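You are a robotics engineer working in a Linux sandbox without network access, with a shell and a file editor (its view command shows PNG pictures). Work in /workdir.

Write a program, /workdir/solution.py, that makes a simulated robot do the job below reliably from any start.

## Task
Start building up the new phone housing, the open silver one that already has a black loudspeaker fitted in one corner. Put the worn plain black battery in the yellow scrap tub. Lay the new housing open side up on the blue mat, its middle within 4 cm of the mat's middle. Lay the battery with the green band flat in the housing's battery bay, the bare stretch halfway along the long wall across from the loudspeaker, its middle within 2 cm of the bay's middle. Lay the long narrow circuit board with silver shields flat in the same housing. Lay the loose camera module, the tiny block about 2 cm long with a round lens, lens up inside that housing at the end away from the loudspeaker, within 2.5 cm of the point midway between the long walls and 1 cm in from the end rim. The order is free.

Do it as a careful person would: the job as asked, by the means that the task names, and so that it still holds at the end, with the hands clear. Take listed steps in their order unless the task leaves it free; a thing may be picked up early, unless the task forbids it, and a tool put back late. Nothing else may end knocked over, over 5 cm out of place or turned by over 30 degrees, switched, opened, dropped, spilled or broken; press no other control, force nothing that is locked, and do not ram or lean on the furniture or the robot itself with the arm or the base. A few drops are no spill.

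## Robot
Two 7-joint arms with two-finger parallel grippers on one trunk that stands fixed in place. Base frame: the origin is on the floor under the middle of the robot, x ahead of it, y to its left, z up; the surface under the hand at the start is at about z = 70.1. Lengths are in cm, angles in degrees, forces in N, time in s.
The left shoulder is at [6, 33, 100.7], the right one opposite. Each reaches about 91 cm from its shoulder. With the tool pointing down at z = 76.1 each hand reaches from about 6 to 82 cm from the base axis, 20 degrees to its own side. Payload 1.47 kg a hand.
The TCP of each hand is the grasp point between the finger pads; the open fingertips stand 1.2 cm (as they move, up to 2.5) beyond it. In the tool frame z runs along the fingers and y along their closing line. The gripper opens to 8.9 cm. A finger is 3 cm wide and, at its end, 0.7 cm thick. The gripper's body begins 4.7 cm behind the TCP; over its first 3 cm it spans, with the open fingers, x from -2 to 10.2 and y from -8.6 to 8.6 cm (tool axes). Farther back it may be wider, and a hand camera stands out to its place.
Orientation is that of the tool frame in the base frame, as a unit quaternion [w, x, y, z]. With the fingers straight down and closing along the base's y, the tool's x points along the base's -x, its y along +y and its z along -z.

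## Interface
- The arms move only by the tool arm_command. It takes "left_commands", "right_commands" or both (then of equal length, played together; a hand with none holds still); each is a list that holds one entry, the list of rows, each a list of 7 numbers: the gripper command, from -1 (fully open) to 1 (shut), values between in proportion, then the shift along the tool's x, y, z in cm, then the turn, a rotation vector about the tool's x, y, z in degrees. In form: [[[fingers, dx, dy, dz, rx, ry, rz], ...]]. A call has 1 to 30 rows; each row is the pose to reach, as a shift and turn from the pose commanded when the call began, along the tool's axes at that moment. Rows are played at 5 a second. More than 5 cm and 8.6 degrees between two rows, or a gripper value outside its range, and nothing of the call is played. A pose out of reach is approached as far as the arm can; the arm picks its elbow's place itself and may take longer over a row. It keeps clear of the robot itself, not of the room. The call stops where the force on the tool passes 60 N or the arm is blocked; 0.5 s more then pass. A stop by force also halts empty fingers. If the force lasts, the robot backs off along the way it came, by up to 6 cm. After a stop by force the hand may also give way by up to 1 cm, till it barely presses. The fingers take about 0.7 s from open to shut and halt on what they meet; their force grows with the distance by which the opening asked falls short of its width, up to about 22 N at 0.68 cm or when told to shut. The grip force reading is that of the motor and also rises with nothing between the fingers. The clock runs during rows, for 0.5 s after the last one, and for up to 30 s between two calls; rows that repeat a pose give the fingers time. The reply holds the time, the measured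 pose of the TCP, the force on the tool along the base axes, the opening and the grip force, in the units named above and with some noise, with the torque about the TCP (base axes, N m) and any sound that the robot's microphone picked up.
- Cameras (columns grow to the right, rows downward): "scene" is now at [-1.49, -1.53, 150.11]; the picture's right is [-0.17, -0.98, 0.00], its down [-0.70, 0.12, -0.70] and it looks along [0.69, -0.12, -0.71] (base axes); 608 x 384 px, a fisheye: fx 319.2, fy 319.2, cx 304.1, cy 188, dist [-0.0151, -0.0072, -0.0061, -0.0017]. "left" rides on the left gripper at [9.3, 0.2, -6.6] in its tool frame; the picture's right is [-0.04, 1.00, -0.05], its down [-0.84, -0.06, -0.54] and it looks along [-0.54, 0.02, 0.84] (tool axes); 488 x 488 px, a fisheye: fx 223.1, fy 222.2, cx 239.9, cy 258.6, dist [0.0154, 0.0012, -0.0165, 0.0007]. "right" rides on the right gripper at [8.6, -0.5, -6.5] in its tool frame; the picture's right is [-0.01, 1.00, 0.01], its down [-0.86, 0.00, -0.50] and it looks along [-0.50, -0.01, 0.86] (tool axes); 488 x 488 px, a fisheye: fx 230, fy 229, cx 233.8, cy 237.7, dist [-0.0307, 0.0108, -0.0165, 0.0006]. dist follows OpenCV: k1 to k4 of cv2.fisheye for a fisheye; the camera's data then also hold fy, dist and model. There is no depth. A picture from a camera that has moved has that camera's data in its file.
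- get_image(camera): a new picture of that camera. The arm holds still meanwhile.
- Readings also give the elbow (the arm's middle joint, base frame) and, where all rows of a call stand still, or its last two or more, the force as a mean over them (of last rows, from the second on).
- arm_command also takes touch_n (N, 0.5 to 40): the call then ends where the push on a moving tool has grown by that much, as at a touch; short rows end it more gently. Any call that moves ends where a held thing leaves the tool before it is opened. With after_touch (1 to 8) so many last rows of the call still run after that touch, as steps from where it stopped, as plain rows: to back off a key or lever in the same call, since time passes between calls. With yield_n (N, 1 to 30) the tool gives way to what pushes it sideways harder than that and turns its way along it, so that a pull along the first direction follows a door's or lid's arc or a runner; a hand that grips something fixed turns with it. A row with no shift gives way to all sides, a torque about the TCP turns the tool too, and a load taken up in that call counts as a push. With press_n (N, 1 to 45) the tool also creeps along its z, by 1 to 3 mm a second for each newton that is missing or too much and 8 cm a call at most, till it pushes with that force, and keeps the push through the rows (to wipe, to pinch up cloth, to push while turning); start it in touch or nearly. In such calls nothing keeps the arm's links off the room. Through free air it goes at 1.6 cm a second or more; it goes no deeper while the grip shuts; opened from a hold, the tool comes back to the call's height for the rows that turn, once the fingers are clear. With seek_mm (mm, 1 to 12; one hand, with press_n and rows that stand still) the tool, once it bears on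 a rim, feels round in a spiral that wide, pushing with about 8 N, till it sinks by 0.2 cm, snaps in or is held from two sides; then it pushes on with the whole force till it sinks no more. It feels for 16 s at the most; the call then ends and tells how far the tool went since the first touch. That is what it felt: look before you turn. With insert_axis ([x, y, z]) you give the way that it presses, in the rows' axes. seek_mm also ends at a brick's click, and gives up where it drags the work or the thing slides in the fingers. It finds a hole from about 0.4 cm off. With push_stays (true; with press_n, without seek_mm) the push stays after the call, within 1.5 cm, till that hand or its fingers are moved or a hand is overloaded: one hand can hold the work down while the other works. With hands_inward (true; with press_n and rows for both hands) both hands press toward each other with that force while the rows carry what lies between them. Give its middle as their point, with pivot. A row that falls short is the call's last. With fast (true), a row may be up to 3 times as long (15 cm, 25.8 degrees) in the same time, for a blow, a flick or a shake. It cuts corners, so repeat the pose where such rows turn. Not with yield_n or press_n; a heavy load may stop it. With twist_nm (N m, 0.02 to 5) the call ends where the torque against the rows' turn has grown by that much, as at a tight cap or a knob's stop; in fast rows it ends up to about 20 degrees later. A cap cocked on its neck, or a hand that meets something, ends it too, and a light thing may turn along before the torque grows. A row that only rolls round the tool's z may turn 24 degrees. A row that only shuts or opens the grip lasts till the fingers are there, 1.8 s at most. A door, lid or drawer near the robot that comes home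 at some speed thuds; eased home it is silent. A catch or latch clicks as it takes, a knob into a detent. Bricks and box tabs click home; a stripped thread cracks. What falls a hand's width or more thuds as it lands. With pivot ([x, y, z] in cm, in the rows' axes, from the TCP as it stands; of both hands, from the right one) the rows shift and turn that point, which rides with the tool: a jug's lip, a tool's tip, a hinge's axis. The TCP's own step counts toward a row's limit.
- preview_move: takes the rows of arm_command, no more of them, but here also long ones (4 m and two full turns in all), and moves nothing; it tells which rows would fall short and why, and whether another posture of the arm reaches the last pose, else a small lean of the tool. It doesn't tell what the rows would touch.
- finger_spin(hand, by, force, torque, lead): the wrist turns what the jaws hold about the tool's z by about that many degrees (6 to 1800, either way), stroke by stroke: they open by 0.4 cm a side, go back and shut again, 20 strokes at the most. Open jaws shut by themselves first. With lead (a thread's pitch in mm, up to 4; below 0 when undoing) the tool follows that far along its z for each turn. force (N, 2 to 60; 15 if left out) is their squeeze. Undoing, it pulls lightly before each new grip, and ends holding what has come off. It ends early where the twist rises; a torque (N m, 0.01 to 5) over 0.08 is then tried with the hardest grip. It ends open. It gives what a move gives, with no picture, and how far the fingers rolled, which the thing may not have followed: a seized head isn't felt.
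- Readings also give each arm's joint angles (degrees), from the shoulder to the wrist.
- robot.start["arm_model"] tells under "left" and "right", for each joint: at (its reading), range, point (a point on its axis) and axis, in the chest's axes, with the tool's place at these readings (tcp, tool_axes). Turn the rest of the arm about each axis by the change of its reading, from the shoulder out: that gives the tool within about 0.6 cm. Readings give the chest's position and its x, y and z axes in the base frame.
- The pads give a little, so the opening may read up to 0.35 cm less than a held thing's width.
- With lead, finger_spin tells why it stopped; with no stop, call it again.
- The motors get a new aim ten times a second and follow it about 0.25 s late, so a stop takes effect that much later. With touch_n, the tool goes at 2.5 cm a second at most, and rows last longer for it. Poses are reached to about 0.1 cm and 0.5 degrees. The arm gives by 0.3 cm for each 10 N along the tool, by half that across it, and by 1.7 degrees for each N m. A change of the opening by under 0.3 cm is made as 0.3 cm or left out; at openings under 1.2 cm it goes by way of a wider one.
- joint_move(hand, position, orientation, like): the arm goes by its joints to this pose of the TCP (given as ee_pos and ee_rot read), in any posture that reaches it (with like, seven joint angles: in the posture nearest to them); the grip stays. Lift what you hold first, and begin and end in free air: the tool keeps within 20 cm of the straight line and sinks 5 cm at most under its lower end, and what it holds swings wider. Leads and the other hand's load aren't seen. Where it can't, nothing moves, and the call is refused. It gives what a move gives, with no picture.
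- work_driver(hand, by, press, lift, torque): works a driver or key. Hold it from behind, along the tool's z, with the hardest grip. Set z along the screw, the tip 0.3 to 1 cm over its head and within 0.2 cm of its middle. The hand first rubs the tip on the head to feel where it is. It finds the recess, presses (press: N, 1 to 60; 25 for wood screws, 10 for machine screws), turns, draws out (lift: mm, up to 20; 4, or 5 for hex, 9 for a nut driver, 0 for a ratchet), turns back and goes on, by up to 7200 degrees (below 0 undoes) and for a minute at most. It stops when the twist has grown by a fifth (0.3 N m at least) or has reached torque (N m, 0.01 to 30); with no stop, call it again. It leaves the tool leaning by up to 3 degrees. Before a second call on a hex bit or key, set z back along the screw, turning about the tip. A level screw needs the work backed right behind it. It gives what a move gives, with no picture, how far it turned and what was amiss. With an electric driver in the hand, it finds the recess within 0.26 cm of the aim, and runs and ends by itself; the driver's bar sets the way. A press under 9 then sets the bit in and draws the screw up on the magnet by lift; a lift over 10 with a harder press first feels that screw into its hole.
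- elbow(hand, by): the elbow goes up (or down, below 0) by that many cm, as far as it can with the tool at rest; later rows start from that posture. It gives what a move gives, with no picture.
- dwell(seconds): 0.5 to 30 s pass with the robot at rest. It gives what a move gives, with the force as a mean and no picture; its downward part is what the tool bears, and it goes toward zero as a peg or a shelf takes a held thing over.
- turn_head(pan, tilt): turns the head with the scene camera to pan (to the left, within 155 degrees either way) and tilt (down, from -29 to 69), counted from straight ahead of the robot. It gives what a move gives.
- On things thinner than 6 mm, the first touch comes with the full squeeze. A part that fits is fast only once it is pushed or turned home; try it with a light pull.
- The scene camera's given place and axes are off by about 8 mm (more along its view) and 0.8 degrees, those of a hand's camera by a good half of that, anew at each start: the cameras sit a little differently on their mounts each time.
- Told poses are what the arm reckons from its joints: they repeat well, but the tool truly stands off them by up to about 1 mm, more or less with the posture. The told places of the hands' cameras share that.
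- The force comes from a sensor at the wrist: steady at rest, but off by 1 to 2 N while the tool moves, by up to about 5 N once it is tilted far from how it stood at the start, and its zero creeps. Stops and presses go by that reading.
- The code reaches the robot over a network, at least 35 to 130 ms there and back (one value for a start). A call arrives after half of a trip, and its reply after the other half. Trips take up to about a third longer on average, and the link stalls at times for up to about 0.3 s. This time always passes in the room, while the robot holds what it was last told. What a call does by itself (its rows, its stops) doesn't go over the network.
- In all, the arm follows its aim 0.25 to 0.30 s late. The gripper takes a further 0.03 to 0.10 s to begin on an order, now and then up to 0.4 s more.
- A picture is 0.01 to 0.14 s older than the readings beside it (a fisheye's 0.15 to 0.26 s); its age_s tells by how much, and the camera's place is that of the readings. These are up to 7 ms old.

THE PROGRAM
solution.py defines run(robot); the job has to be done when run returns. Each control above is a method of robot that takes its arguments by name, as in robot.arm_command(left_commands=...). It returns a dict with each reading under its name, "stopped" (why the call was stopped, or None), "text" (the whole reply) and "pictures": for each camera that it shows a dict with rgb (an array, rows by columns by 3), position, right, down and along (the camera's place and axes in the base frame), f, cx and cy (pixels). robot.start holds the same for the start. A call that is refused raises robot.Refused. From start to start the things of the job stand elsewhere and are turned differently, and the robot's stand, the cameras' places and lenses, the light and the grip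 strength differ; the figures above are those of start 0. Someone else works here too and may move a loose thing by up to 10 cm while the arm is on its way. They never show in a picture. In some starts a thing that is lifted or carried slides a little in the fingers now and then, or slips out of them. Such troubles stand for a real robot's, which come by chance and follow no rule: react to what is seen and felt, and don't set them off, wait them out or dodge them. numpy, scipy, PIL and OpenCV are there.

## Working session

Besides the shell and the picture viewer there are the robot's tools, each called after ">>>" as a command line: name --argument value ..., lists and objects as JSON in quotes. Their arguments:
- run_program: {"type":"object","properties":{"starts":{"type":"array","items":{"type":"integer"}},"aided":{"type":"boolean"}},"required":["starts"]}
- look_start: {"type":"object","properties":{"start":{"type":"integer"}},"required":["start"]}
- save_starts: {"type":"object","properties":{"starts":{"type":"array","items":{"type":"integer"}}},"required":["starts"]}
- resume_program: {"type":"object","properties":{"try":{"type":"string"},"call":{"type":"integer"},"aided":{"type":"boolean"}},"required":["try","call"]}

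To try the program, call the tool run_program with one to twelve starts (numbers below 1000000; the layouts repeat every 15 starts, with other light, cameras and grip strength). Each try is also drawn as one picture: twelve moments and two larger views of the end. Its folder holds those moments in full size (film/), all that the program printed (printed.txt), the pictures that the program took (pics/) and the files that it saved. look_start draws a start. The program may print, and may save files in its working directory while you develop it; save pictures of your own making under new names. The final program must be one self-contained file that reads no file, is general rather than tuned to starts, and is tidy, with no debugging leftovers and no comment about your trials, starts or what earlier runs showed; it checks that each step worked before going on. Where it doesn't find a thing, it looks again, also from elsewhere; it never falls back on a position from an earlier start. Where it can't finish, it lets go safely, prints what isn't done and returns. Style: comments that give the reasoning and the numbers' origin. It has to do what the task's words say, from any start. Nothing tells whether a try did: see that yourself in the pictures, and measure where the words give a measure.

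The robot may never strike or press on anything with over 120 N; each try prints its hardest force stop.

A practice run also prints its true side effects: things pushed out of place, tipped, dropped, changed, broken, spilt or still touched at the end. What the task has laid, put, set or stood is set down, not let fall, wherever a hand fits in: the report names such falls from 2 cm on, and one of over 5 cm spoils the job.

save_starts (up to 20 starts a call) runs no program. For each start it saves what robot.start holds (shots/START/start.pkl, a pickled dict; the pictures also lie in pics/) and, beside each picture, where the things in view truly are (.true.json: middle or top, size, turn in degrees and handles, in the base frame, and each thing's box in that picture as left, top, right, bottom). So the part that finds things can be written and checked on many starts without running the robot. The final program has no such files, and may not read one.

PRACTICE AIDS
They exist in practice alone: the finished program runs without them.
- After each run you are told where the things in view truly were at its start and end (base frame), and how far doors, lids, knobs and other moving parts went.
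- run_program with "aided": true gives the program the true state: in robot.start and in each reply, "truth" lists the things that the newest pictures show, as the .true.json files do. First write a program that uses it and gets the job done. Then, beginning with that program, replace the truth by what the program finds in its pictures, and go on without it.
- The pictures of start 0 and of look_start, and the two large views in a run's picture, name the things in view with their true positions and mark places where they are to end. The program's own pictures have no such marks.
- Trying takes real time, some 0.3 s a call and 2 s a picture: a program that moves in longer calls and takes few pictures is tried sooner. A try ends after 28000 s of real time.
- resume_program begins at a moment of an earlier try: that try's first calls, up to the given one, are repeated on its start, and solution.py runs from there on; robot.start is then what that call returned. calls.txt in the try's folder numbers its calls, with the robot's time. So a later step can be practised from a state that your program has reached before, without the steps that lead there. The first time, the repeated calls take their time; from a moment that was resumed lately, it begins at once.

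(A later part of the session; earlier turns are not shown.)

View /workdir/view/a.png

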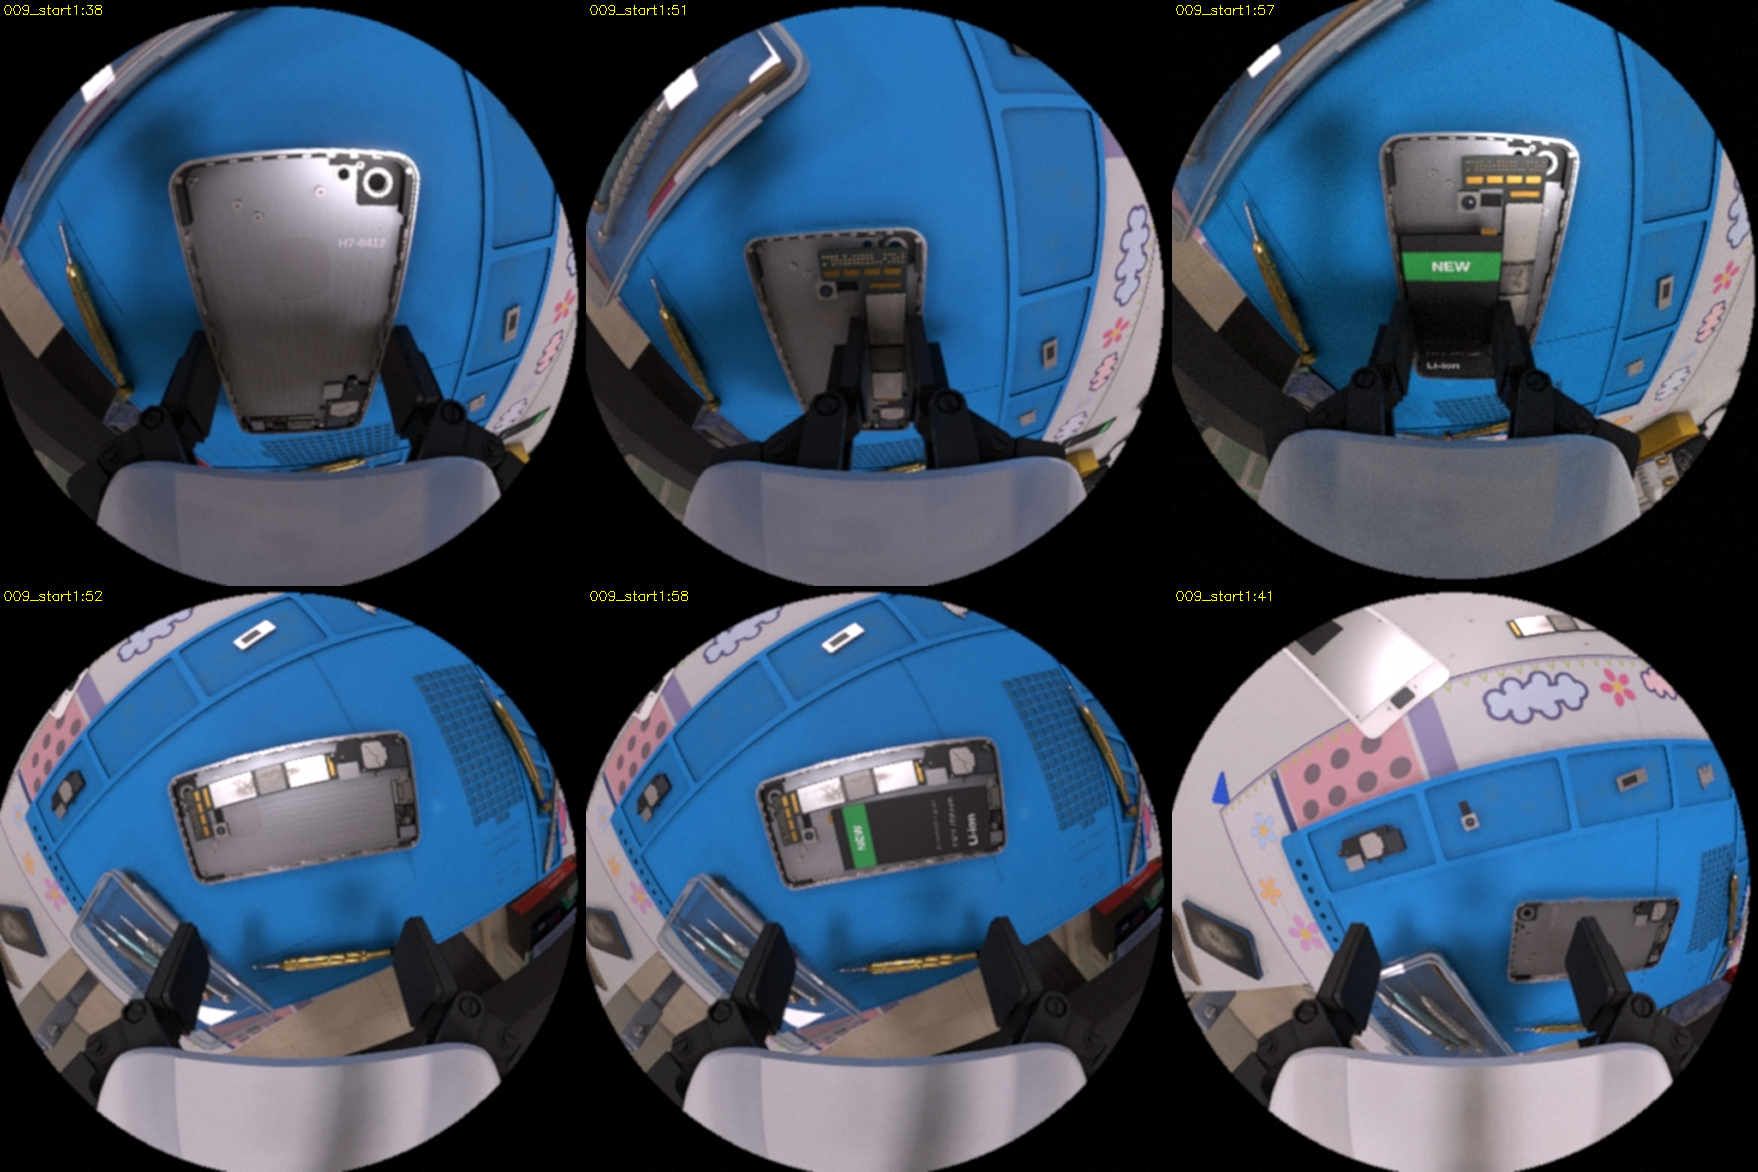

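```bash
cd /workdir && wc -l src/*.py && cat src/10_vision.py
```

```text
  351 src/10_vision.py
  202 src/12_things.py
  168 src/20_arms.py
  521 src/30_job.py
   90 src/90_dev.py
 1332 total
"""Starts the build of a phone: scraps the worn battery, lays the new housing on the mat and
lays the camera module, the circuit board and the new battery into it.

The parts have only 2 to 4 mm of play in the housing, so the program first calibrates the hand
cameras on the bench itself and feels the mat's height. Each part is then found by fitting a
small drawing of it to the pictures, and is moved in a loop of "look, move it, look again"
until it is seen where it belongs.

Lengths are in cm and angles in degrees. A pose is a 4 x 4 matrix in the base frame. A part's
own frame has its origin in the middle of its underside, u along it and v across it.
"""
from contextlib import suppress
from dataclasses import dataclass
from itertools import islice, product

import cv2
import numpy as np
from scipy.optimize import least_squares
from scipy.spatial.transform import Rotation

UP = np.array([0.0, 0.0, 1.0])


# ---------------------------------------------------------------------------------- geometry

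def wrap(angle):
    return (angle + 180) % 360 - 180


def bearing(vector):
    return np.degrees(np.arctan2(vector[1], vector[0]))


def turn(vector):
    return Rotation.from_rotvec(vector, degrees=True).as_matrix()


def frame(position, rotation):
    pose = np.eye(4)
    pose[:3, :3], pose[:3, 3] = rotation, position
    return pose


def level(x, y, z=0.0, yaw=0.0):
    return frame([x, y, z], turn(yaw * UP))


def place_of(pose):
    return pose[:3, 3].copy()


def yaw_of(pose):
    return bearing(pose[:, 0])


def tilt_of(pose):
    return np.degrees(np.arccos(np.clip(pose[2, 2], -1, 1)))


def apply(pose, points):
    return np.asarray(points) @ pose[:3, :3].T + pose[:3, 3]


def within(outer, pose):
    """The pose as seen from the frame `outer`."""
    return np.linalg.inv(outer) @ pose


def apart(a, b):
    return np.hypot(*(a[:2, 3] - b[:2, 3]))


class Sheet:
    """A grid on a plane of a frame. Pictures sampled on it are true-to-scale top views."""

    def __init__(self, length, width, cell, height=0.0):
        self.cell, self.height = cell, height
        self.u, self.v = (cell * np.arange(-round(size / 2 / cell), round(size / 2 / cell) + 1)
                          for size in (length, width))
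        u, v = np.meshgrid(self.u, self.v)
        self.points = np.dstack([u, v, np.full_like(u, height)])


# ------------------------------------------------------------------------------------- parts

@dataclass(frozen=True)
class Patch:
    """A box (or disc) in a part's drawing. Only which side of an edge is darker matters."""
    u0: float
    u1: float
    v0: float
    v1: float
    foot: float
    top: float
    shade: float
    disc: bool = False


@dataclass(frozen=True)
class Grip:
    """Where the fingers' middle goes, their turn against the part, and the width they meet."""
    u: float
    v: float
    yaw: float
    width: float


@dataclass(frozen=True)
class Part:
    name: str
    length: float
    width: float
    height: float
    cell: float  # grid step for searching: about half the finest detail that tells it apart
    drawing: tuple
    grips: tuple


# All sizes below are measured on rectified close-ups of the parts.
BLACK, GREY, PALE = 50, 105, 150

HOUSING = Part("the new housing", 15.8, 7.8, 0.7, 0.16, (
    Patch(5.95, 7.45, -3.4, -2.05, 0.06, 0.08, BLACK),        # camera seat
    Patch(6.25, 7.25, -3.2, -2.2, 0.08, 0.1, PALE, True),    # its ring
    Patch(-7.7, -6.4, -0.75, 3.15, 0.06, 0.25, BLACK),       # charging board
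    Patch(-7.6, -6.4, -0.65, 0.85, 0.3, 0.4, GREY),
    Patch(-7.65, -6.6, 2.35, 3.1, 0.3, 0.4, GREY),
    Patch(-3.2, -2.6, -2.9, -2.35, 0.3, 0.4, BLACK),         # loudspeaker
    Patch(-4.4, -3.15, -3.55, -2.25, 0.06, 0.4, BLACK),
    Patch(-7.6, -4.35, -3.55, -1.44, 0.06, 0.4, BLACK),
    Patch(-6.2, -4.68, -3.38, -1.7, 0.45, 0.45, PALE),
    Patch(-7.4, 7.4, 3.6, 3.68, 0.5, 0.6, BLACK),            # dark lining of the walls
    Patch(-7.4, 7.4, -3.68, -3.6, 0.5, 0.6, BLACK),
    Patch(-7.85, -7.7, -3.4, 3.4, 0.1, 0.5, BLACK),
    Patch(-7.7, -6.45, 3.42, 3.65, 0.1, 0.45, BLACK),
    Patch(5.8, 7.5, 3.48, 3.65, 0.1, 0.45, BLACK),
    Patch(5.8, 7.5, -3.65, -3.48, 0.1, 0.45, BLACK),
    Patch(7.4, 7.75, -3.5, 3.5, 0.1, 0.45, BLACK),
), tuple(Grip(u, 0, 0, 7.8) for u in (-0.5, 2, -3)))

BOARD = Part("the circuit board", 10.0, 3.5, 0.25, 0.11, (
    Patch(-5.0, 5.0, -1.75, 0.03, 0.0, 0.1, BLACK),          # long strip
    Patch(3.6, 5.0, -1.75, 1.75, 0.0, 0.1, BLACK),           # head, which makes it an L
    Patch(-4.85, -4.55, -1.5, -0.2, 0.2, 0.2, GREY),         # gold connectors
    Patch(3.27, 3.55, -1.5, -0.25, 0.2, 0.2, GREY),
    Patch(3.87, 4.18, -1.55, 1.55, 0.2, 0.2, GREY),
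    Patch(-4.45, -2.0, -1.65, -0.07, 0.25, 0.25, PALE),      # shields
    Patch(-1.72, -0.1, -1.65, -0.07, 0.25, 0.25, GREY),
    Patch(0.2, 3.05, -1.65, -0.07, 0.25, 0.25, PALE),
), tuple(Grip(u, -0.87, 0, 1.75) for u in (0.3, -3.5, 1.7)) + (
    Grip(5.1, 0, 0, 3.5), Grip(4.3, 1.9, 90, 1.4)))

MODULE = Part("the camera module", 1.85, 0.95, 0.55, 0.07, (
    Patch(0.0, 0.88, -0.28, 0.28, 0.0, 0.15, BLACK),         # flat cable
    Patch(-0.92, 0.0, -0.46, 0.46, 0.0, 0.42, PALE),         # block
    Patch(-0.76, -0.16, -0.3, 0.3, 0.42, 0.53, BLACK, True),  # lens
), (Grip(-0.46, 0, 0, 0.92), Grip(-1.3, 0, 0, 0.92), Grip(0.4, 0, 0, 0.92)))

CELL_BODY = (Patch(-5.0, 5.0, -2.1, 2.1, 0.0, 0.35, BLACK),)
CELL_GRIPS = tuple(Grip(u, 0, 0, 4.2) for u in (0, -2, 2, -4, 4))
NEW_BATTERY = Part("the new battery", 10.0, 4.2, 0.35, 0.2, CELL_BODY, CELL_GRIPS)
WORN_BATTERY = Part("the worn battery", 10.0, 4.2, 0.35, 0.2, CELL_BODY, CELL_GRIPS)


# ------------------------------------------------------------------------------------ vision

def fingertip(opening):
    """How far the fingertips stand beyond the TCP: they swing on 5.5 cm links, from 1.2 cm
    when wide open to 2.5 cm when nearly shut (measured by touching the mat)."""
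    return np.sqrt(5.47 ** 2 - ((opening - 1.75) / 2) ** 2) - 2.95


class View:
    """A fisheye picture and where it was taken from."""
    RIM = 1.35  # rad; the distortion polynomial isn't to be trusted beyond the picture's edge

    def __init__(self, camera, picture):
        self.camera = camera
        self.rgb = np.ascontiguousarray(picture["rgb"], np.float32)
        # In the brightest channel the blue mat is as light as the white bench.
        self.grey = self.rgb.max(axis=2)
        self.focal = np.array([picture["f"], picture["fy"]])
        self.centre = np.array([picture["cx"], picture["cy"]])
        self.distortion = np.r_[np.asarray(picture["dist"])[::-1], 1.0]
        axes = np.column_stack([picture["right"], picture["down"], picture["along"]])
        self.told = frame(picture["position"], Rotation.from_matrix(axes).as_matrix())
        self.pose = self.told
        self.clear = np.ones(self.grey.shape, np.float32)

    def mount(self, error):
        """Applies the camera's mounting error: a shift and a turn in its own axes."""
        self.pose = self.told @ frame(error[:3], turn(error[3:]))

    def hide_gripper(self, tool, opening):
        """Masks the black corners, the gripper's body and the fingers (3 cm wide)."""
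        pixels = np.dstack(np.meshgrid(*map(np.arange, self.grey.shape[::-1])))
        camera = within(tool, self.pose)
        eye, rays = place_of(camera), self.rays(pixels) @ camera[:3, :3].T
        back = np.maximum(-rays[..., 0], 1e-6)
        enters, leaves = (eye[0] - 1.7) / back, (eye[0] + 1.7) / back
        passes_tips = (fingertip(opening) + 0.2 - eye[2]) / np.maximum(rays[..., 2], 1e-6)
        first, last = (np.abs(eye[1] + rays[..., 1] * t) for t in (enters, np.minimum(leaves, passes_tips)))
        thickness = np.where(eye[2] + rays[..., 2] * enters > -1.7, 1.6, 5)  # pad, or its links
        fingers = (enters < passes_tips) & (last > opening / 2 - 0.1) & (first < opening / 2 + thickness)
        body = back > 2.5 * rays[..., 2]
        corners = np.linalg.norm(pixels - self.centre, axis=2) > 0.475 * len(pixels)
        self.clear = (~(fingers | body | corners)).astype(np.float32)

    def pixels(self, points):
        q = (points - self.pose[:3, 3]) @ self.pose[:3, :3]
        radius = np.maximum(np.hypot(q[..., 0], q[..., 1]), 1e-9)
        angle = np.arctan2(radius, q[..., 2])
        bent = angle * np.polyval(self.distortion, np.minimum(angle, self.RIM) ** 2)
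        return q[..., :2] * (bent / radius)[..., None] * self.focal + self.centre

    def rays(self, pixels):
        """Unit rays in the camera's own axes."""
        m = (pixels - self.centre) / self.focal
        angle = bent = np.maximum(np.linalg.norm(m, axis=-1, keepdims=True), 1e-9)
        for _ in range(6):
            angle = bent / np.polyval(self.distortion, np.minimum(angle, self.RIM) ** 2)
        return np.concatenate([m * np.sin(angle) / bent, np.cos(angle)], axis=-1)

    def sample(self, points, colour=False):
        """The picture at a grid of points, and which of these are in plain view."""
        at = self.pixels(points).astype(np.float32)
        return (cv2.remap(self.rgb if colour else self.grey, at, None, cv2.INTER_LINEAR),
                cv2.remap(self.clear, at, None, cv2.INTER_NEAREST))

    def steepness(self, points):
        """Cosine of the angle between the line of sight and the vertical."""
        sight = self.pose[:3, 3] - points
        return (sight[..., 2] / np.linalg.norm(sight, axis=-1)).astype(np.float32)


def square(radius):
    return np.ones((2 * int(radius) + 1,) * 2, np.uint8)


def edges(grey, blur):
    """Edge directions, dark to light. Any step well over 15 grey levels (the grain is a few)
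    counts the same, so glare and shadow on the shiny parts matter little."""
    smooth = cv2.GaussianBlur(grey, (0, 0), blur)
    step = np.dstack(np.gradient(smooth)[::-1]) * np.float32(blur * np.sqrt(2 * np.pi))
    return step / np.sqrt(power(step) + 15 ** 2)[..., None]


def power(field):
    return field[..., 0] ** 2 + field[..., 1] ** 2


def seen_edges(view, points, blur):
    grey, clear = view.sample(points)
    return edges(grey, blur), cv2.erode(clear, square(2 * blur))


def drawn_edges(part, sheet, eye, blur):
    """The edges of a part's drawing as seen from `eye` (in the part's frame), and the band
    round them in which a picture is compared with it."""
    grey = np.full(sheet.points.shape[:2], PALE, np.float32)
    for patch in part.drawing:
        for z in np.unique(np.linspace(patch.foot, patch.top, 3)):
            scale = (eye[2] - z) / (eye[2] - sheet.height)
            du = np.abs(eye[0] + (sheet.u - eye[0]) * scale - (patch.u0 + patch.u1) / 2)
            dv = np.abs(eye[1] + (sheet.v - eye[1]) * scale - (patch.v0 + patch.v1) / 2)[:, None]
            half_u, half_v = (patch.u1 - patch.u0) / 2, (patch.v1 - patch.v0) / 2
            depth = half_u - np.hypot(du, dv) if patch.disc else np.minimum(half_u - du, half_v - dv)
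            grey += (patch.shade - grey) * np.clip(depth / sheet.cell + 0.5, 0, 1)
    field = edges(grey, blur)
    return field, cv2.dilate((power(field) > 0.2).astype(np.float32), square(blur))


def search(part, views, centre, length, width, count=4):
    """The likeliest level poses of a part in an area about `centre`, as (score, pose)."""
    blur = 1.3
    sheet = Sheet(length + part.length, width + part.length, part.cell, part.height / 2)
    points = apply(centre, sheet.points)
    field, total = 0, 1e-6
    for view in views:
        seen, clear = seen_edges(view, points, blur)
        weight = clear * view.steepness(points) ** 8  # slanted views smear what has height
        field, total = field + seen * weight[..., None], total + weight
    field = field / total[..., None]
    energy = power(field)

    span = np.hypot(part.length, part.width) + 8 * part.cell
    stamp = Sheet(span, span, part.cell, sheet.height)
    drawn, band = drawn_edges(part, stamp, 1e3 * UP, blur)
    middle = (len(stamp.u) // 2,) * 2
    best, best_yaw = np.zeros_like(energy), np.zeros_like(energy)
    # Steps of yaw that leave the part's ends at most one and a half cells off.
    for yaw in np.linspace(0, 360, int(part.length / part.cell), endpoint=False):
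        spin = cv2.getRotationMatrix2D(middle, -yaw, 1)
        turned = cv2.warpAffine(drawn, spin, band.shape) @ turn(-yaw * UP)[:2, :2].astype(np.float32)
        shared = sum(cv2.filter2D(field[..., k], -1, turned[..., k]) for k in (0, 1))
        nearby = cv2.filter2D(energy, -1, cv2.warpAffine(band, spin, band.shape))
        score = 2 * shared / (power(turned).sum() + nearby)
        best_yaw[score > best] = yaw
        best = np.maximum(best, score)

    found = []
    for _ in range(count):
        _, score, _, (column, row) = cv2.minMaxLoc(best)
        found.append((score, centre @ level(sheet.u[column], sheet.v[row], 0, best_yaw[row, column])))
        cv2.circle(best, (column, row), int(0.6 * part.length / part.cell), 0, -1)
    return found


# The ways in which a fit may move a part: rows of shift and turn along its u, v and up axes.
FREE = np.eye(6)
LEVEL = FREE[[0, 1, 2, 5]]
LYING = FREE[[0, 1, 5]]


def fit(part, views, pose, freedom):
    """Refines a pose by Gauss-Newton steps on the edge fields, from coarse to fine.
    Gives (score, pose); the score is 1 for a perfect likeness and 0 for none."""
    blur = 1.5
    for cell in part.cell * np.array([1.2, 0.6, 0.35]):
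        sheet = Sheet(part.length + 12 * cell, part.width + 12 * cell, cell, part.height / 2)
        models = []
        for view in views:
            eye = place_of(within(pose, view.pose))
            drawn, band = drawn_edges(part, sheet, eye, blur)
            inside = band > 0
            points = sheet.points[inside]
            # Motion of each point for each freedom, then as it shows on the sheet.
            motion = freedom[:, :3] + np.cross(freedom[:, 3:], points[:, None])
            sight = (points - eye)[:, None]
            shift = motion[..., :2] - motion[..., 2:] * sight[..., :2] / sight[..., 2:]
            slope = np.stack(np.gradient(drawn, cell, axis=(1, 0)), axis=-1)[inside]
            models.append((view, inside, drawn[inside], np.einsum("ncd,nkd->nck", slope, shift)))
        for _ in range(8):
            normal, pull = np.eye(len(freedom)), np.zeros(len(freedom))
            shared = energy = shown = 1e-9
            for view, inside, drawn, jacobian in models:
                seen, clear = seen_edges(view, apply(pose, sheet.points), blur)
                use = clear[inside] > 0
                seen, rows = seen[inside][use], jacobian[use].reshape(-1, len(freedom))
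                normal += rows.T @ rows
                pull += rows.T @ (drawn[use] - seen).ravel()
                shared += 2 * np.sum(seen * drawn[use])
                energy += power(seen).sum() + power(drawn[use]).sum()
                shown = max(shown, use.mean())
            step = 1.3 * np.linalg.solve(normal, pull) @ freedom  # real edges are softer than drawn
            travel = np.linalg.norm(step[:3]) + np.linalg.norm(step[3:]) * part.length / 2
            step *= min(1, 3 * cell / max(travel, 1e-9))
            pose = pose @ frame(step[:3], turn(np.degrees(step[3:])))
            if travel < 0.1 * cell:
                break
    return shared / energy * min(1, shown / 0.5), pose
```

```bash
cd /workdir && cat src/12_things.py src/20_arms.py
```

```text
def is_blue(rgb):
    red, green, blue = np.moveaxis(rgb, -1, 0)
    return (red < 0.58 * blue) & (green > red + 10) & (blue > 0.9 * green) & (blue > 35)


def is_yellow(rgb):
    red, green, blue = np.moveaxis(rgb, -1, 0)
    return (blue < 0.5 * red) & (green > blue + 0.22 * red) & (green < red) & (red > 40)


def greenness(rgb):
    return (rgb[1] - max(rgb[0], 0.8 * rgb[2])) / (rgb[1] + 30)


def saturation(rgb):
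    return np.ptp(rgb) / (rgb.max() + 30)


def colour_at(view, pose, u, v, length, width, height):
    points = apply(pose @ level(u, v), Sheet(length, width, min(length, width) / 6, height).points)
    return np.median(view.sample(points, colour=True)[0], axis=(0, 1))


def plainest(views, pose):
    """The view that shows a place nearest and most nearly from above."""
    points = apply(pose, Sheet(4, 4, 2).points)
    return max(views, key=lambda view: np.mean(view.sample(points)[1] * view.steepness(points)) ** 3
               / np.linalg.norm(place_of(view.pose) - place_of(pose)))


def has_marks(part, views, pose):
    """Tells a part by its colours from other things with like edges."""
    view = plainest(views, pose)
    if part is MODULE:  # silver all round a dark lens, and a colourless cable
        angle, radius = np.meshgrid(np.arange(8) * np.pi / 4, np.linspace(0.1, 0.45, 8))
        rings = np.dstack([radius * np.cos(angle) - 0.46, radius * np.sin(angle), 0 * angle + 0.45])
        rgb = view.sample(apply(pose, rings), colour=True)[0]
        lens, block = np.median(rgb[:3].mean(axis=2)), rgb[4:].min(axis=2).max(axis=0)
        cable = colour_at(view, pose, 0.5, 0, 0.4, 0.3, 0.15)
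        return block.min() > 1.15 * lens + 10 and saturation(cable) < 0.35
    if part is HOUSING:  # the old housing has no black loudspeaker round a grey cover
        body = max(colour_at(view, pose, u, -2.8, 0.7, 0.7, 0.4).mean() for u in (-6.9, -4.0))
        return colour_at(view, pose, -5.45, -2.55, 1, 1, 0.45).mean() > 1.15 * body + 10
    if part is BOARD:
        return True
    middle = colour_at(view, pose, 0, 0, 2, 3, 0.35)
    band = max(greenness(colour_at(view, pose, u, 0, 0.8, 3.6, 0.35)) for u in (-3.5, 3.5))
    return saturation(middle) < 0.3 and (band - greenness(middle) > 0.1) == (part is NEW_BATTERY)


def outlines(mask):
    return cv2.findContours(mask.astype(np.uint8), cv2.RETR_EXTERNAL, cv2.CHAIN_APPROX_NONE)[0]


def filled(mask):
    closed = cv2.morphologyEx(mask.astype(np.uint8), cv2.MORPH_CLOSE, square(2))
    return cv2.drawContours(closed, outlines(closed), -1, 1, cv2.FILLED)


def boxes(mask, sheet, centre, radius):
    """Pose (u along it), length and width of each blob in a mask, largest first, without
    appendages thinner than twice `radius`."""
    disc = cv2.getStructuringElement(cv2.MORPH_ELLIPSE, square(radius / sheet.cell).shape)
    solid = cv2.morphologyEx(filled(mask), cv2.MORPH_OPEN, disc)
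    for outline in sorted(outlines(solid), key=cv2.contourArea, reverse=True):
        (column, row), size, yaw = cv2.minAreaRect(outline)
        pose = centre @ level(sheet.u[0] + column * sheet.cell, sheet.v[0] + row * sheet.cell, 0,
                              yaw + 90 * (size[1] > size[0]))
        yield pose, max(size) * sheet.cell, min(size) * sheet.cell


def colour_share(test, views, points):
    """For each point, the share of the views that see it in which it has a colour."""
    hits, total = 0, 1e-6
    for view in views:
        rgb, clear = view.sample(points, colour=True)
        weight = clear * view.steepness(points) ** 4
        hits, total = hits + weight * test(cv2.blur(rgb, (3, 3))), total + weight
    return hits / total


def find_mat(views, height):
    """The mat's pose (x away from the robot, y along it), its depth and its length, or None."""
    sheet, centre = Sheet(80, 120, 0.25), level(55, 0, height)
    blue = colour_share(is_blue, views, apply(centre, sheet.points)) > 0.4
    for pose, length, depth in boxes(blue, sheet, centre, 1.5):
        if length * depth > 700:  # about half of the mat's 45 x 30 cm
            return level(*place_of(pose), wrap(2 * (yaw_of(pose) - 90)) / 2), depth, length
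    return None


TUB_HEIGHT = 4.5  # give or take 0.3


def find_tubs(views, centre, span, slack=0):
    """Pose, length and width of what is yellow and about 14 x 8.5 cm. On the plane of the rim
    all views agree on its outline; from one side only, it looks up to `slack` larger."""
    sheet = Sheet(span, span, span / 300, TUB_HEIGHT)
    yellow = colour_share(lambda rgb: filled(is_yellow(rgb)), views, apply(centre, sheet.points)) > 0.9
    return [box for box in boxes(yellow, sheet, centre, 2.6)  # printed suns and brass tools are thinner
            if 11 < box[1] < 17 + slack and 6.5 < box[2] < 11 + slack]


def silhouette(view, pose, length, width, height):
    """The pixels that a box covers."""
    corners = product(np.linspace(-0.5, 0.5, 7) * length, np.linspace(-0.5, 0.5, 5) * width, (0, height))
    hull = cv2.convexHull(view.pixels(apply(pose, list(corners))).round().astype(np.int32))
    return cv2.fillConvexPoly(np.zeros(view.grey.shape, np.uint8), hull, 1) > 0


# ------------------------------------------------------------------------------- calibration

def match_spot(spot, window):
    """Offset (cells) of a small picture from the middle of a larger one, if it is unmistakable."""
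    likeness = cv2.matchTemplate(window, spot, cv2.TM_CCOEFF_NORMED)
    _, best, _, (x, y) = cv2.minMaxLoc(likeness)
    reach = len(likeness) // 2
    if best < 0.85 or max(abs(x - reach), abs(y - reach)) == reach:
        return None
    n = likeness[y - 1:y + 2, x - 1:x + 2].copy()
    skew = (n[0, 0] + n[2, 2] - n[0, 2] - n[2, 0]) / 4
    bend = np.array([[n[1, 0] + n[1, 2] - 2 * best, skew], [skew, n[0, 1] + n[2, 1] - 2 * best]])
    likeness[max(y - 4, 0):y + 5, max(x - 4, 0):x + 5] = 0
    if np.linalg.eigvalsh(bend).max() > -0.012 or likeness.max() > best - 0.06:
        return None  # a mere line, or a repeating pattern
    return [x - reach, y - reach] - np.linalg.solve(bend, [n[1, 2] - n[1, 0], n[2, 1] - n[0, 1]]) / 2


def track_corners(views, centre):
    """Rays to corners on the bench that show in three views or more: corners x views x 3,
    zero where a view doesn't show a corner."""
    sheet = Sheet(56, 70, 0.1)
    points = apply(centre, sheet.points)
    half, reach = 11, 31  # cells: spots of 2.3 cm, sought up to 2 cm off
    tops = []
    for view in views:
        rgb, clear = view.sample(points, colour=True)
        usable = (clear * view.steepness(points) > 0.62).astype(np.uint8)
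        tops.append((cv2.GaussianBlur(rgb, (0, 0), 0.8), cv2.erode(usable, square(half + 1))))
    unused = np.zeros(points.shape[:2], np.uint8)
    unused[reach:-reach, reach:-reach] = 1
    tracks = []
    for top, usable in tops:
        corners = cv2.goodFeaturesToTrack(top.mean(axis=2), 150, 0.004, 14, mask=usable & unused, blockSize=9)
        for x, y in [] if corners is None else corners.reshape(-1, 2).astype(int).tolist():
            spot = top[y - half:y + half + 1, x - half:x + half + 1]
            rays = np.zeros((len(views), 3))
            for ray, view, (other, shown) in zip(rays, views, tops):
                window = other[y - reach:y + reach + 1, x - reach:x + reach + 1]
                offset = match_spot(spot, window) if shown[y, x] else None
                if offset is not None:
                    ray[:] = view.rays(view.pixels(points[y, x] + centre[:3, :2] @ offset * sheet.cell))
            if rays.any(axis=1).sum() >= 3:
                tracks.append(rays)
                cv2.circle(unused, (x, y), 10, 0, -1)
    return np.array(tracks)


def calibrate(views, centre, on_bench, bench):
    """Each hand camera's mounting error (some 5 mm and half a degree), by making the rays to
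    each corner meet. `on_bench` tells which points lie off the mat; their height is tied to
    the felt one, `bench`. None if the rays can't be made to meet."""
    rays = track_corners(views, centre)
    if len(rays) < 30:
        return None
    shown = rays.any(axis=2)
    cameras = sorted({view.camera for view in views})
    noise = 0.04  # of a ray's miss, and of where the arm truly stood for a view
    spread = np.r_[np.full(6 * len(cameras), 0.45), np.full(3 * len(views), noise)]

    def mounts(x):
        return dict(zip(cameras, x[:6 * len(cameras)].reshape(-1, 6)))

    def meet(x, weight):
        for view in views:
            view.mount(mounts(x)[view.camera])
        poses = np.array([view.pose for view in views])
        eyes = poses[:, :3, 3] + x[6 * len(cameras):].reshape(-1, 3)
        along = np.einsum("jab,kjb->kja", poses[:, :3, :3], rays)
        across = np.eye(3) - along[..., None] * along[..., None, :]
        weighed = across * weight[..., None, None]
        points = np.linalg.solve(weighed.sum(axis=1) + 1e-9 * np.eye(3),
                                 np.einsum("kjab,jb->ka", weighed, eyes)[..., None])[..., 0]
        return points, np.einsum("kjab,kjb->kja", across, points[:, None] - eyes)

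    def residuals(x, weight, flat):
        points, misses = meet(x, weight)
        height = np.mean(points[flat, 2] - bench) if flat.sum() >= 10 else 0
        return np.r_[(misses * np.sqrt(weight)[..., None])[shown].ravel() / noise, height / 0.01, x / spread]

    x, weight = np.zeros(len(spread)), shown.astype(float)
    for tolerance in (0.4, 0.15, 0.06, noise):  # false matches lose their weight step by step
        points, misses = meet(x, weight)
        weight = shown / (1 + (misses ** 2).sum(axis=2) / tolerance ** 2) ** 2
        flat = on_bench(points) & (np.abs(points[:, 2] - bench) < 0.6) & (tolerance < 0.1)
        if flat.any():
            flat &= np.abs(points[:, 2] - np.median(points[flat, 2])) < 0.1
        x = least_squares(residuals, x, args=(weight, flat), method="lm", max_nfev=4 * (len(x) + 1)).x
    misses = np.linalg.norm(meet(x, weight)[1], axis=2)[shown]
    return mounts(x) if np.median(misses) < 2 * noise else None


# -------------------------------------------------------------------------------------- arms

class Setback(Exception):
    """Something went wrong that a fresh look and another try may put right."""


WIDEST = 8.9
POINT_DOWN = np.diag([1.0, -1.0, -1.0])
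CAMERA = np.array([9.0, 0.0, -6.6])  # roughly, in the tool frame; only for choosing viewpoints


def aimed(heading, lean=0.0):
    """Fingers down and the camera toward `heading`; `lean` swings the fingertips that way."""
    return turn(heading * UP) @ POINT_DOWN @ turn([0, lean, 0])


def raised(pose, by):
    return level(0, 0, by) @ pose


def tip_height(tool, opening):
    return apply(tool, [[x, 0, fingertip(opening)] for x in (-1.5, 1.5)])[:, 2].min()


def holding(grip, flip, lean):
    """The tool's pose in a part's frame, with the fingertips level with its underside.
    A leaning finger meets a thin part only with its lowest corner, so the more it leans,
    the nearer to the gripping point that corner is put."""
    rotation = aimed(0, lean)
    corner = np.array([-np.interp(lean, [0, 10, 30], [1.5, 0.6, 0.15]), 0, 0])
    tool = frame(corner - rotation @ [-1.5, 0, fingertip(grip.width)], rotation)
    return level(grip.u, grip.v, 0, grip.yaw + flip) @ tool


class Arm:
    def __init__(self, robot, side):
        self.robot, self.side, self.reading = robot, side, robot.start
        self.outward = 1 if side == "left" else -1
        self.shoulder = np.array(robot.start["chest position"]) + [6, 33 * self.outward, 0]
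        # Out of the other arm's way and of the head camera's view of the bench.
        self.rest = frame([32, 38 * self.outward, 103], aimed(0))
        self.asked = self.opening
        self.mount = np.zeros(6)

    @property
    def tool(self):
        w, x, y, z = self.reading[f"{self.side}_ee_rot"]
        return frame(self.reading[f"{self.side}_ee_pos"], Rotation.from_quat([x, y, z, w]).as_matrix())

    @property
    def opening(self):
        return self.reading[f"{self.side}_opening"]

    def radial(self, pose):
        return bearing(place_of(pose) - self.shoulder)

    def coordinates(self, tool):
        """Place, lean (two numbers) and heading. The last joint can't pass the heading at
        which the camera faces the shoulder, so that is where the heading wraps."""
        upright = tool[:3, :3] @ POINT_DOWN
        _, _, z, w = Rotation.from_matrix(upright).as_quat()
        heading = self.radial(tool) + wrap(2 * bearing([w, z]) - self.radial(tool))
        lean = Rotation.from_matrix(turn(-heading * UP) @ upright).as_rotvec(degrees=True)
        return np.r_[place_of(tool), lean[:2], heading]

    def strain(self, tool):
        """How awkward a pose is, infinite if out of reach. The wrist lies 24.7 cm behind the
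        TCP and 7.6 cm aside, and at most 65 cm from the shoulder (from the arm's model)."""
        reach = apply(tool, [0, 0, -24.7]) - self.shoulder
        along = reach @ tool[:3, 2]
        stretch = np.hypot(along, np.linalg.norm(reach - along * tool[:3, 2]) - 7.6)
        twist = abs(wrap(yaw_of(tool) - self.radial(tool)))
        return stretch / 20 + twist / 40 if 22 < stretch < 64 and twist < 150 else np.inf

    def command(self, rows, **options):
        fingers = float(np.clip(1 - 2 * self.asked / WIDEST, -1, 1))
        rows = [[fingers, *map(float, row)] for row in rows]
        self.reading = self.robot.arm_command(**{f"{self.side}_commands": [rows]}, **options)
        return self.reading["stopped"]

    def follow(self, goal, shares, **options):
        """Goes by these shares of the way to `goal`, one a row. Gives why it stopped, if it did."""
        begin, end = self.coordinates(self.tool), self.coordinates(goal)
        path = [frame(c[:3], turn(c[5] * UP) @ turn([c[3], c[4], 0]) @ POINT_DOWN)
                for c in begin + np.outer(shares, end - begin)]
        for first in range(0, len(path), 30):
            steps = [within(self.tool, pose) for pose in path[first:first + 30]]
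            stopped = self.command([[*place_of(step), *Rotation.from_matrix(step[:3, :3]).as_rotvec(degrees=True)]
                                    for step in steps], **options)
            if stopped:
                return stopped
        return None

    def move(self, goal, stride=4.0, **options):
        way = self.coordinates(goal) - self.coordinates(self.tool)
        rows = int(max(np.linalg.norm(way[:3]) / stride, np.linalg.norm(way[3:]) / 7)) + 1
        stopped = self.follow(goal, np.arange(1, rows + 1) / rows, **options)
        if stopped or apart(self.tool, goal) > 1:
            raise Setback(stopped or f"the {self.side} hand fell short")

    def feel(self, goal, beyond=0.0):
        """Goes straight to `goal`, and `beyond` it, or to the first touch; the last 8 mm go
        slowly, as a stop takes effect late. Gives how far short of `goal` it ended."""
        way = place_of(goal) - place_of(self.tool)
        way /= np.linalg.norm(way)
        end = level(*(way * beyond)) @ goal
        slow = np.arange(0, 0.8 + beyond, 0.12) if beyond else [0]
        for _ in range(4):  # 3 N is little over the sensor's noise: a true touch repeats
            begin = place_of(self.tool)
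            length = max((place_of(end) - begin) @ way, 0.01)
            to_go = np.r_[slow, np.arange(slow[-1] + 0.4, length, 0.4)][::-1]
            stopped = self.follow(end, 1 - to_go[to_go < length] / length, touch_n=3)
            short = (place_of(goal) - place_of(self.tool)) @ way
            if not stopped or short < 0.1 or (place_of(self.tool) - begin) @ way < 0.1:
                break
        return short

    def set_opening(self, width):
        self.asked = width
        self.command([[0] * 6] * 3)

    def rise(self, floor):
        """Straight up till the fingertips are at least at the height `floor`."""
        lack = floor - tip_height(self.tool, self.opening)
        if lack > 0.3:
            self.move(raised(self.tool, lack), stride=1.5)

    def unfold(self):
        """Into the posture that all later moves begin from: elbow up, camera outward."""
        x, y, z, w = Rotation.from_matrix(self.rest[:3, :3]).as_quat().tolist()
        self.reading = self.robot.joint_move(hand=self.side, position=place_of(self.rest).tolist(),
                                             orientation=[w, x, y, z], like=[0, -20, 0, 125, 0, 75, 0])

    def draw_back(self):
        """From the start pose toward the own shoulder, without turning the tool."""
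        shift = apply(np.linalg.inv(self.tool), [38, 26 * self.outward, 103])
        rows = min(int(np.linalg.norm(shift) / 3) + 1, 30)
        self.command([[*(shift * row / rows), 0, 0, 0] for row in range(1, rows + 1)])

    def lift_elbow(self):
        """Left to itself the elbow sinks outward, toward whatever stands beside the work."""
        self.reading = self.robot.elbow(hand=self.side, by=20)

    def viewpoint(self, eye, floor, heading=None, lean=12):
        """A tool pose with the camera as near to `eye` as reach and the fingertips allow."""
        eye = np.array(eye, float)
        radial = bearing(eye - self.shoulder)
        for _ in range(40):
            rotation = aimed(radial if heading is None else heading, lean)
            tool = frame(eye - rotation @ CAMERA, rotation)
            tool = raised(tool, max(0, floor - tip_height(tool, WIDEST)))
            if np.isfinite(self.strain(tool)):
                return tool
            too_far = np.linalg.norm(eye - self.shoulder) > 55
            if too_far and lean < 35:
                lean += 4
            else:
                eye += turn(radial * UP) @ [-1.5 if too_far else 1.5, 0, 0]
        raise Setback("no viewpoint is within reach")

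    def picture(self):
        self.reading = self.robot.dwell(seconds=0.5)  # pictures are up to 0.26 s old
        view = View(self.side, self.robot.get_image(camera=self.side)["pictures"][self.side])
        view.mount(self.mount)
        view.hide_gripper(self.tool, self.opening)
        return view
```

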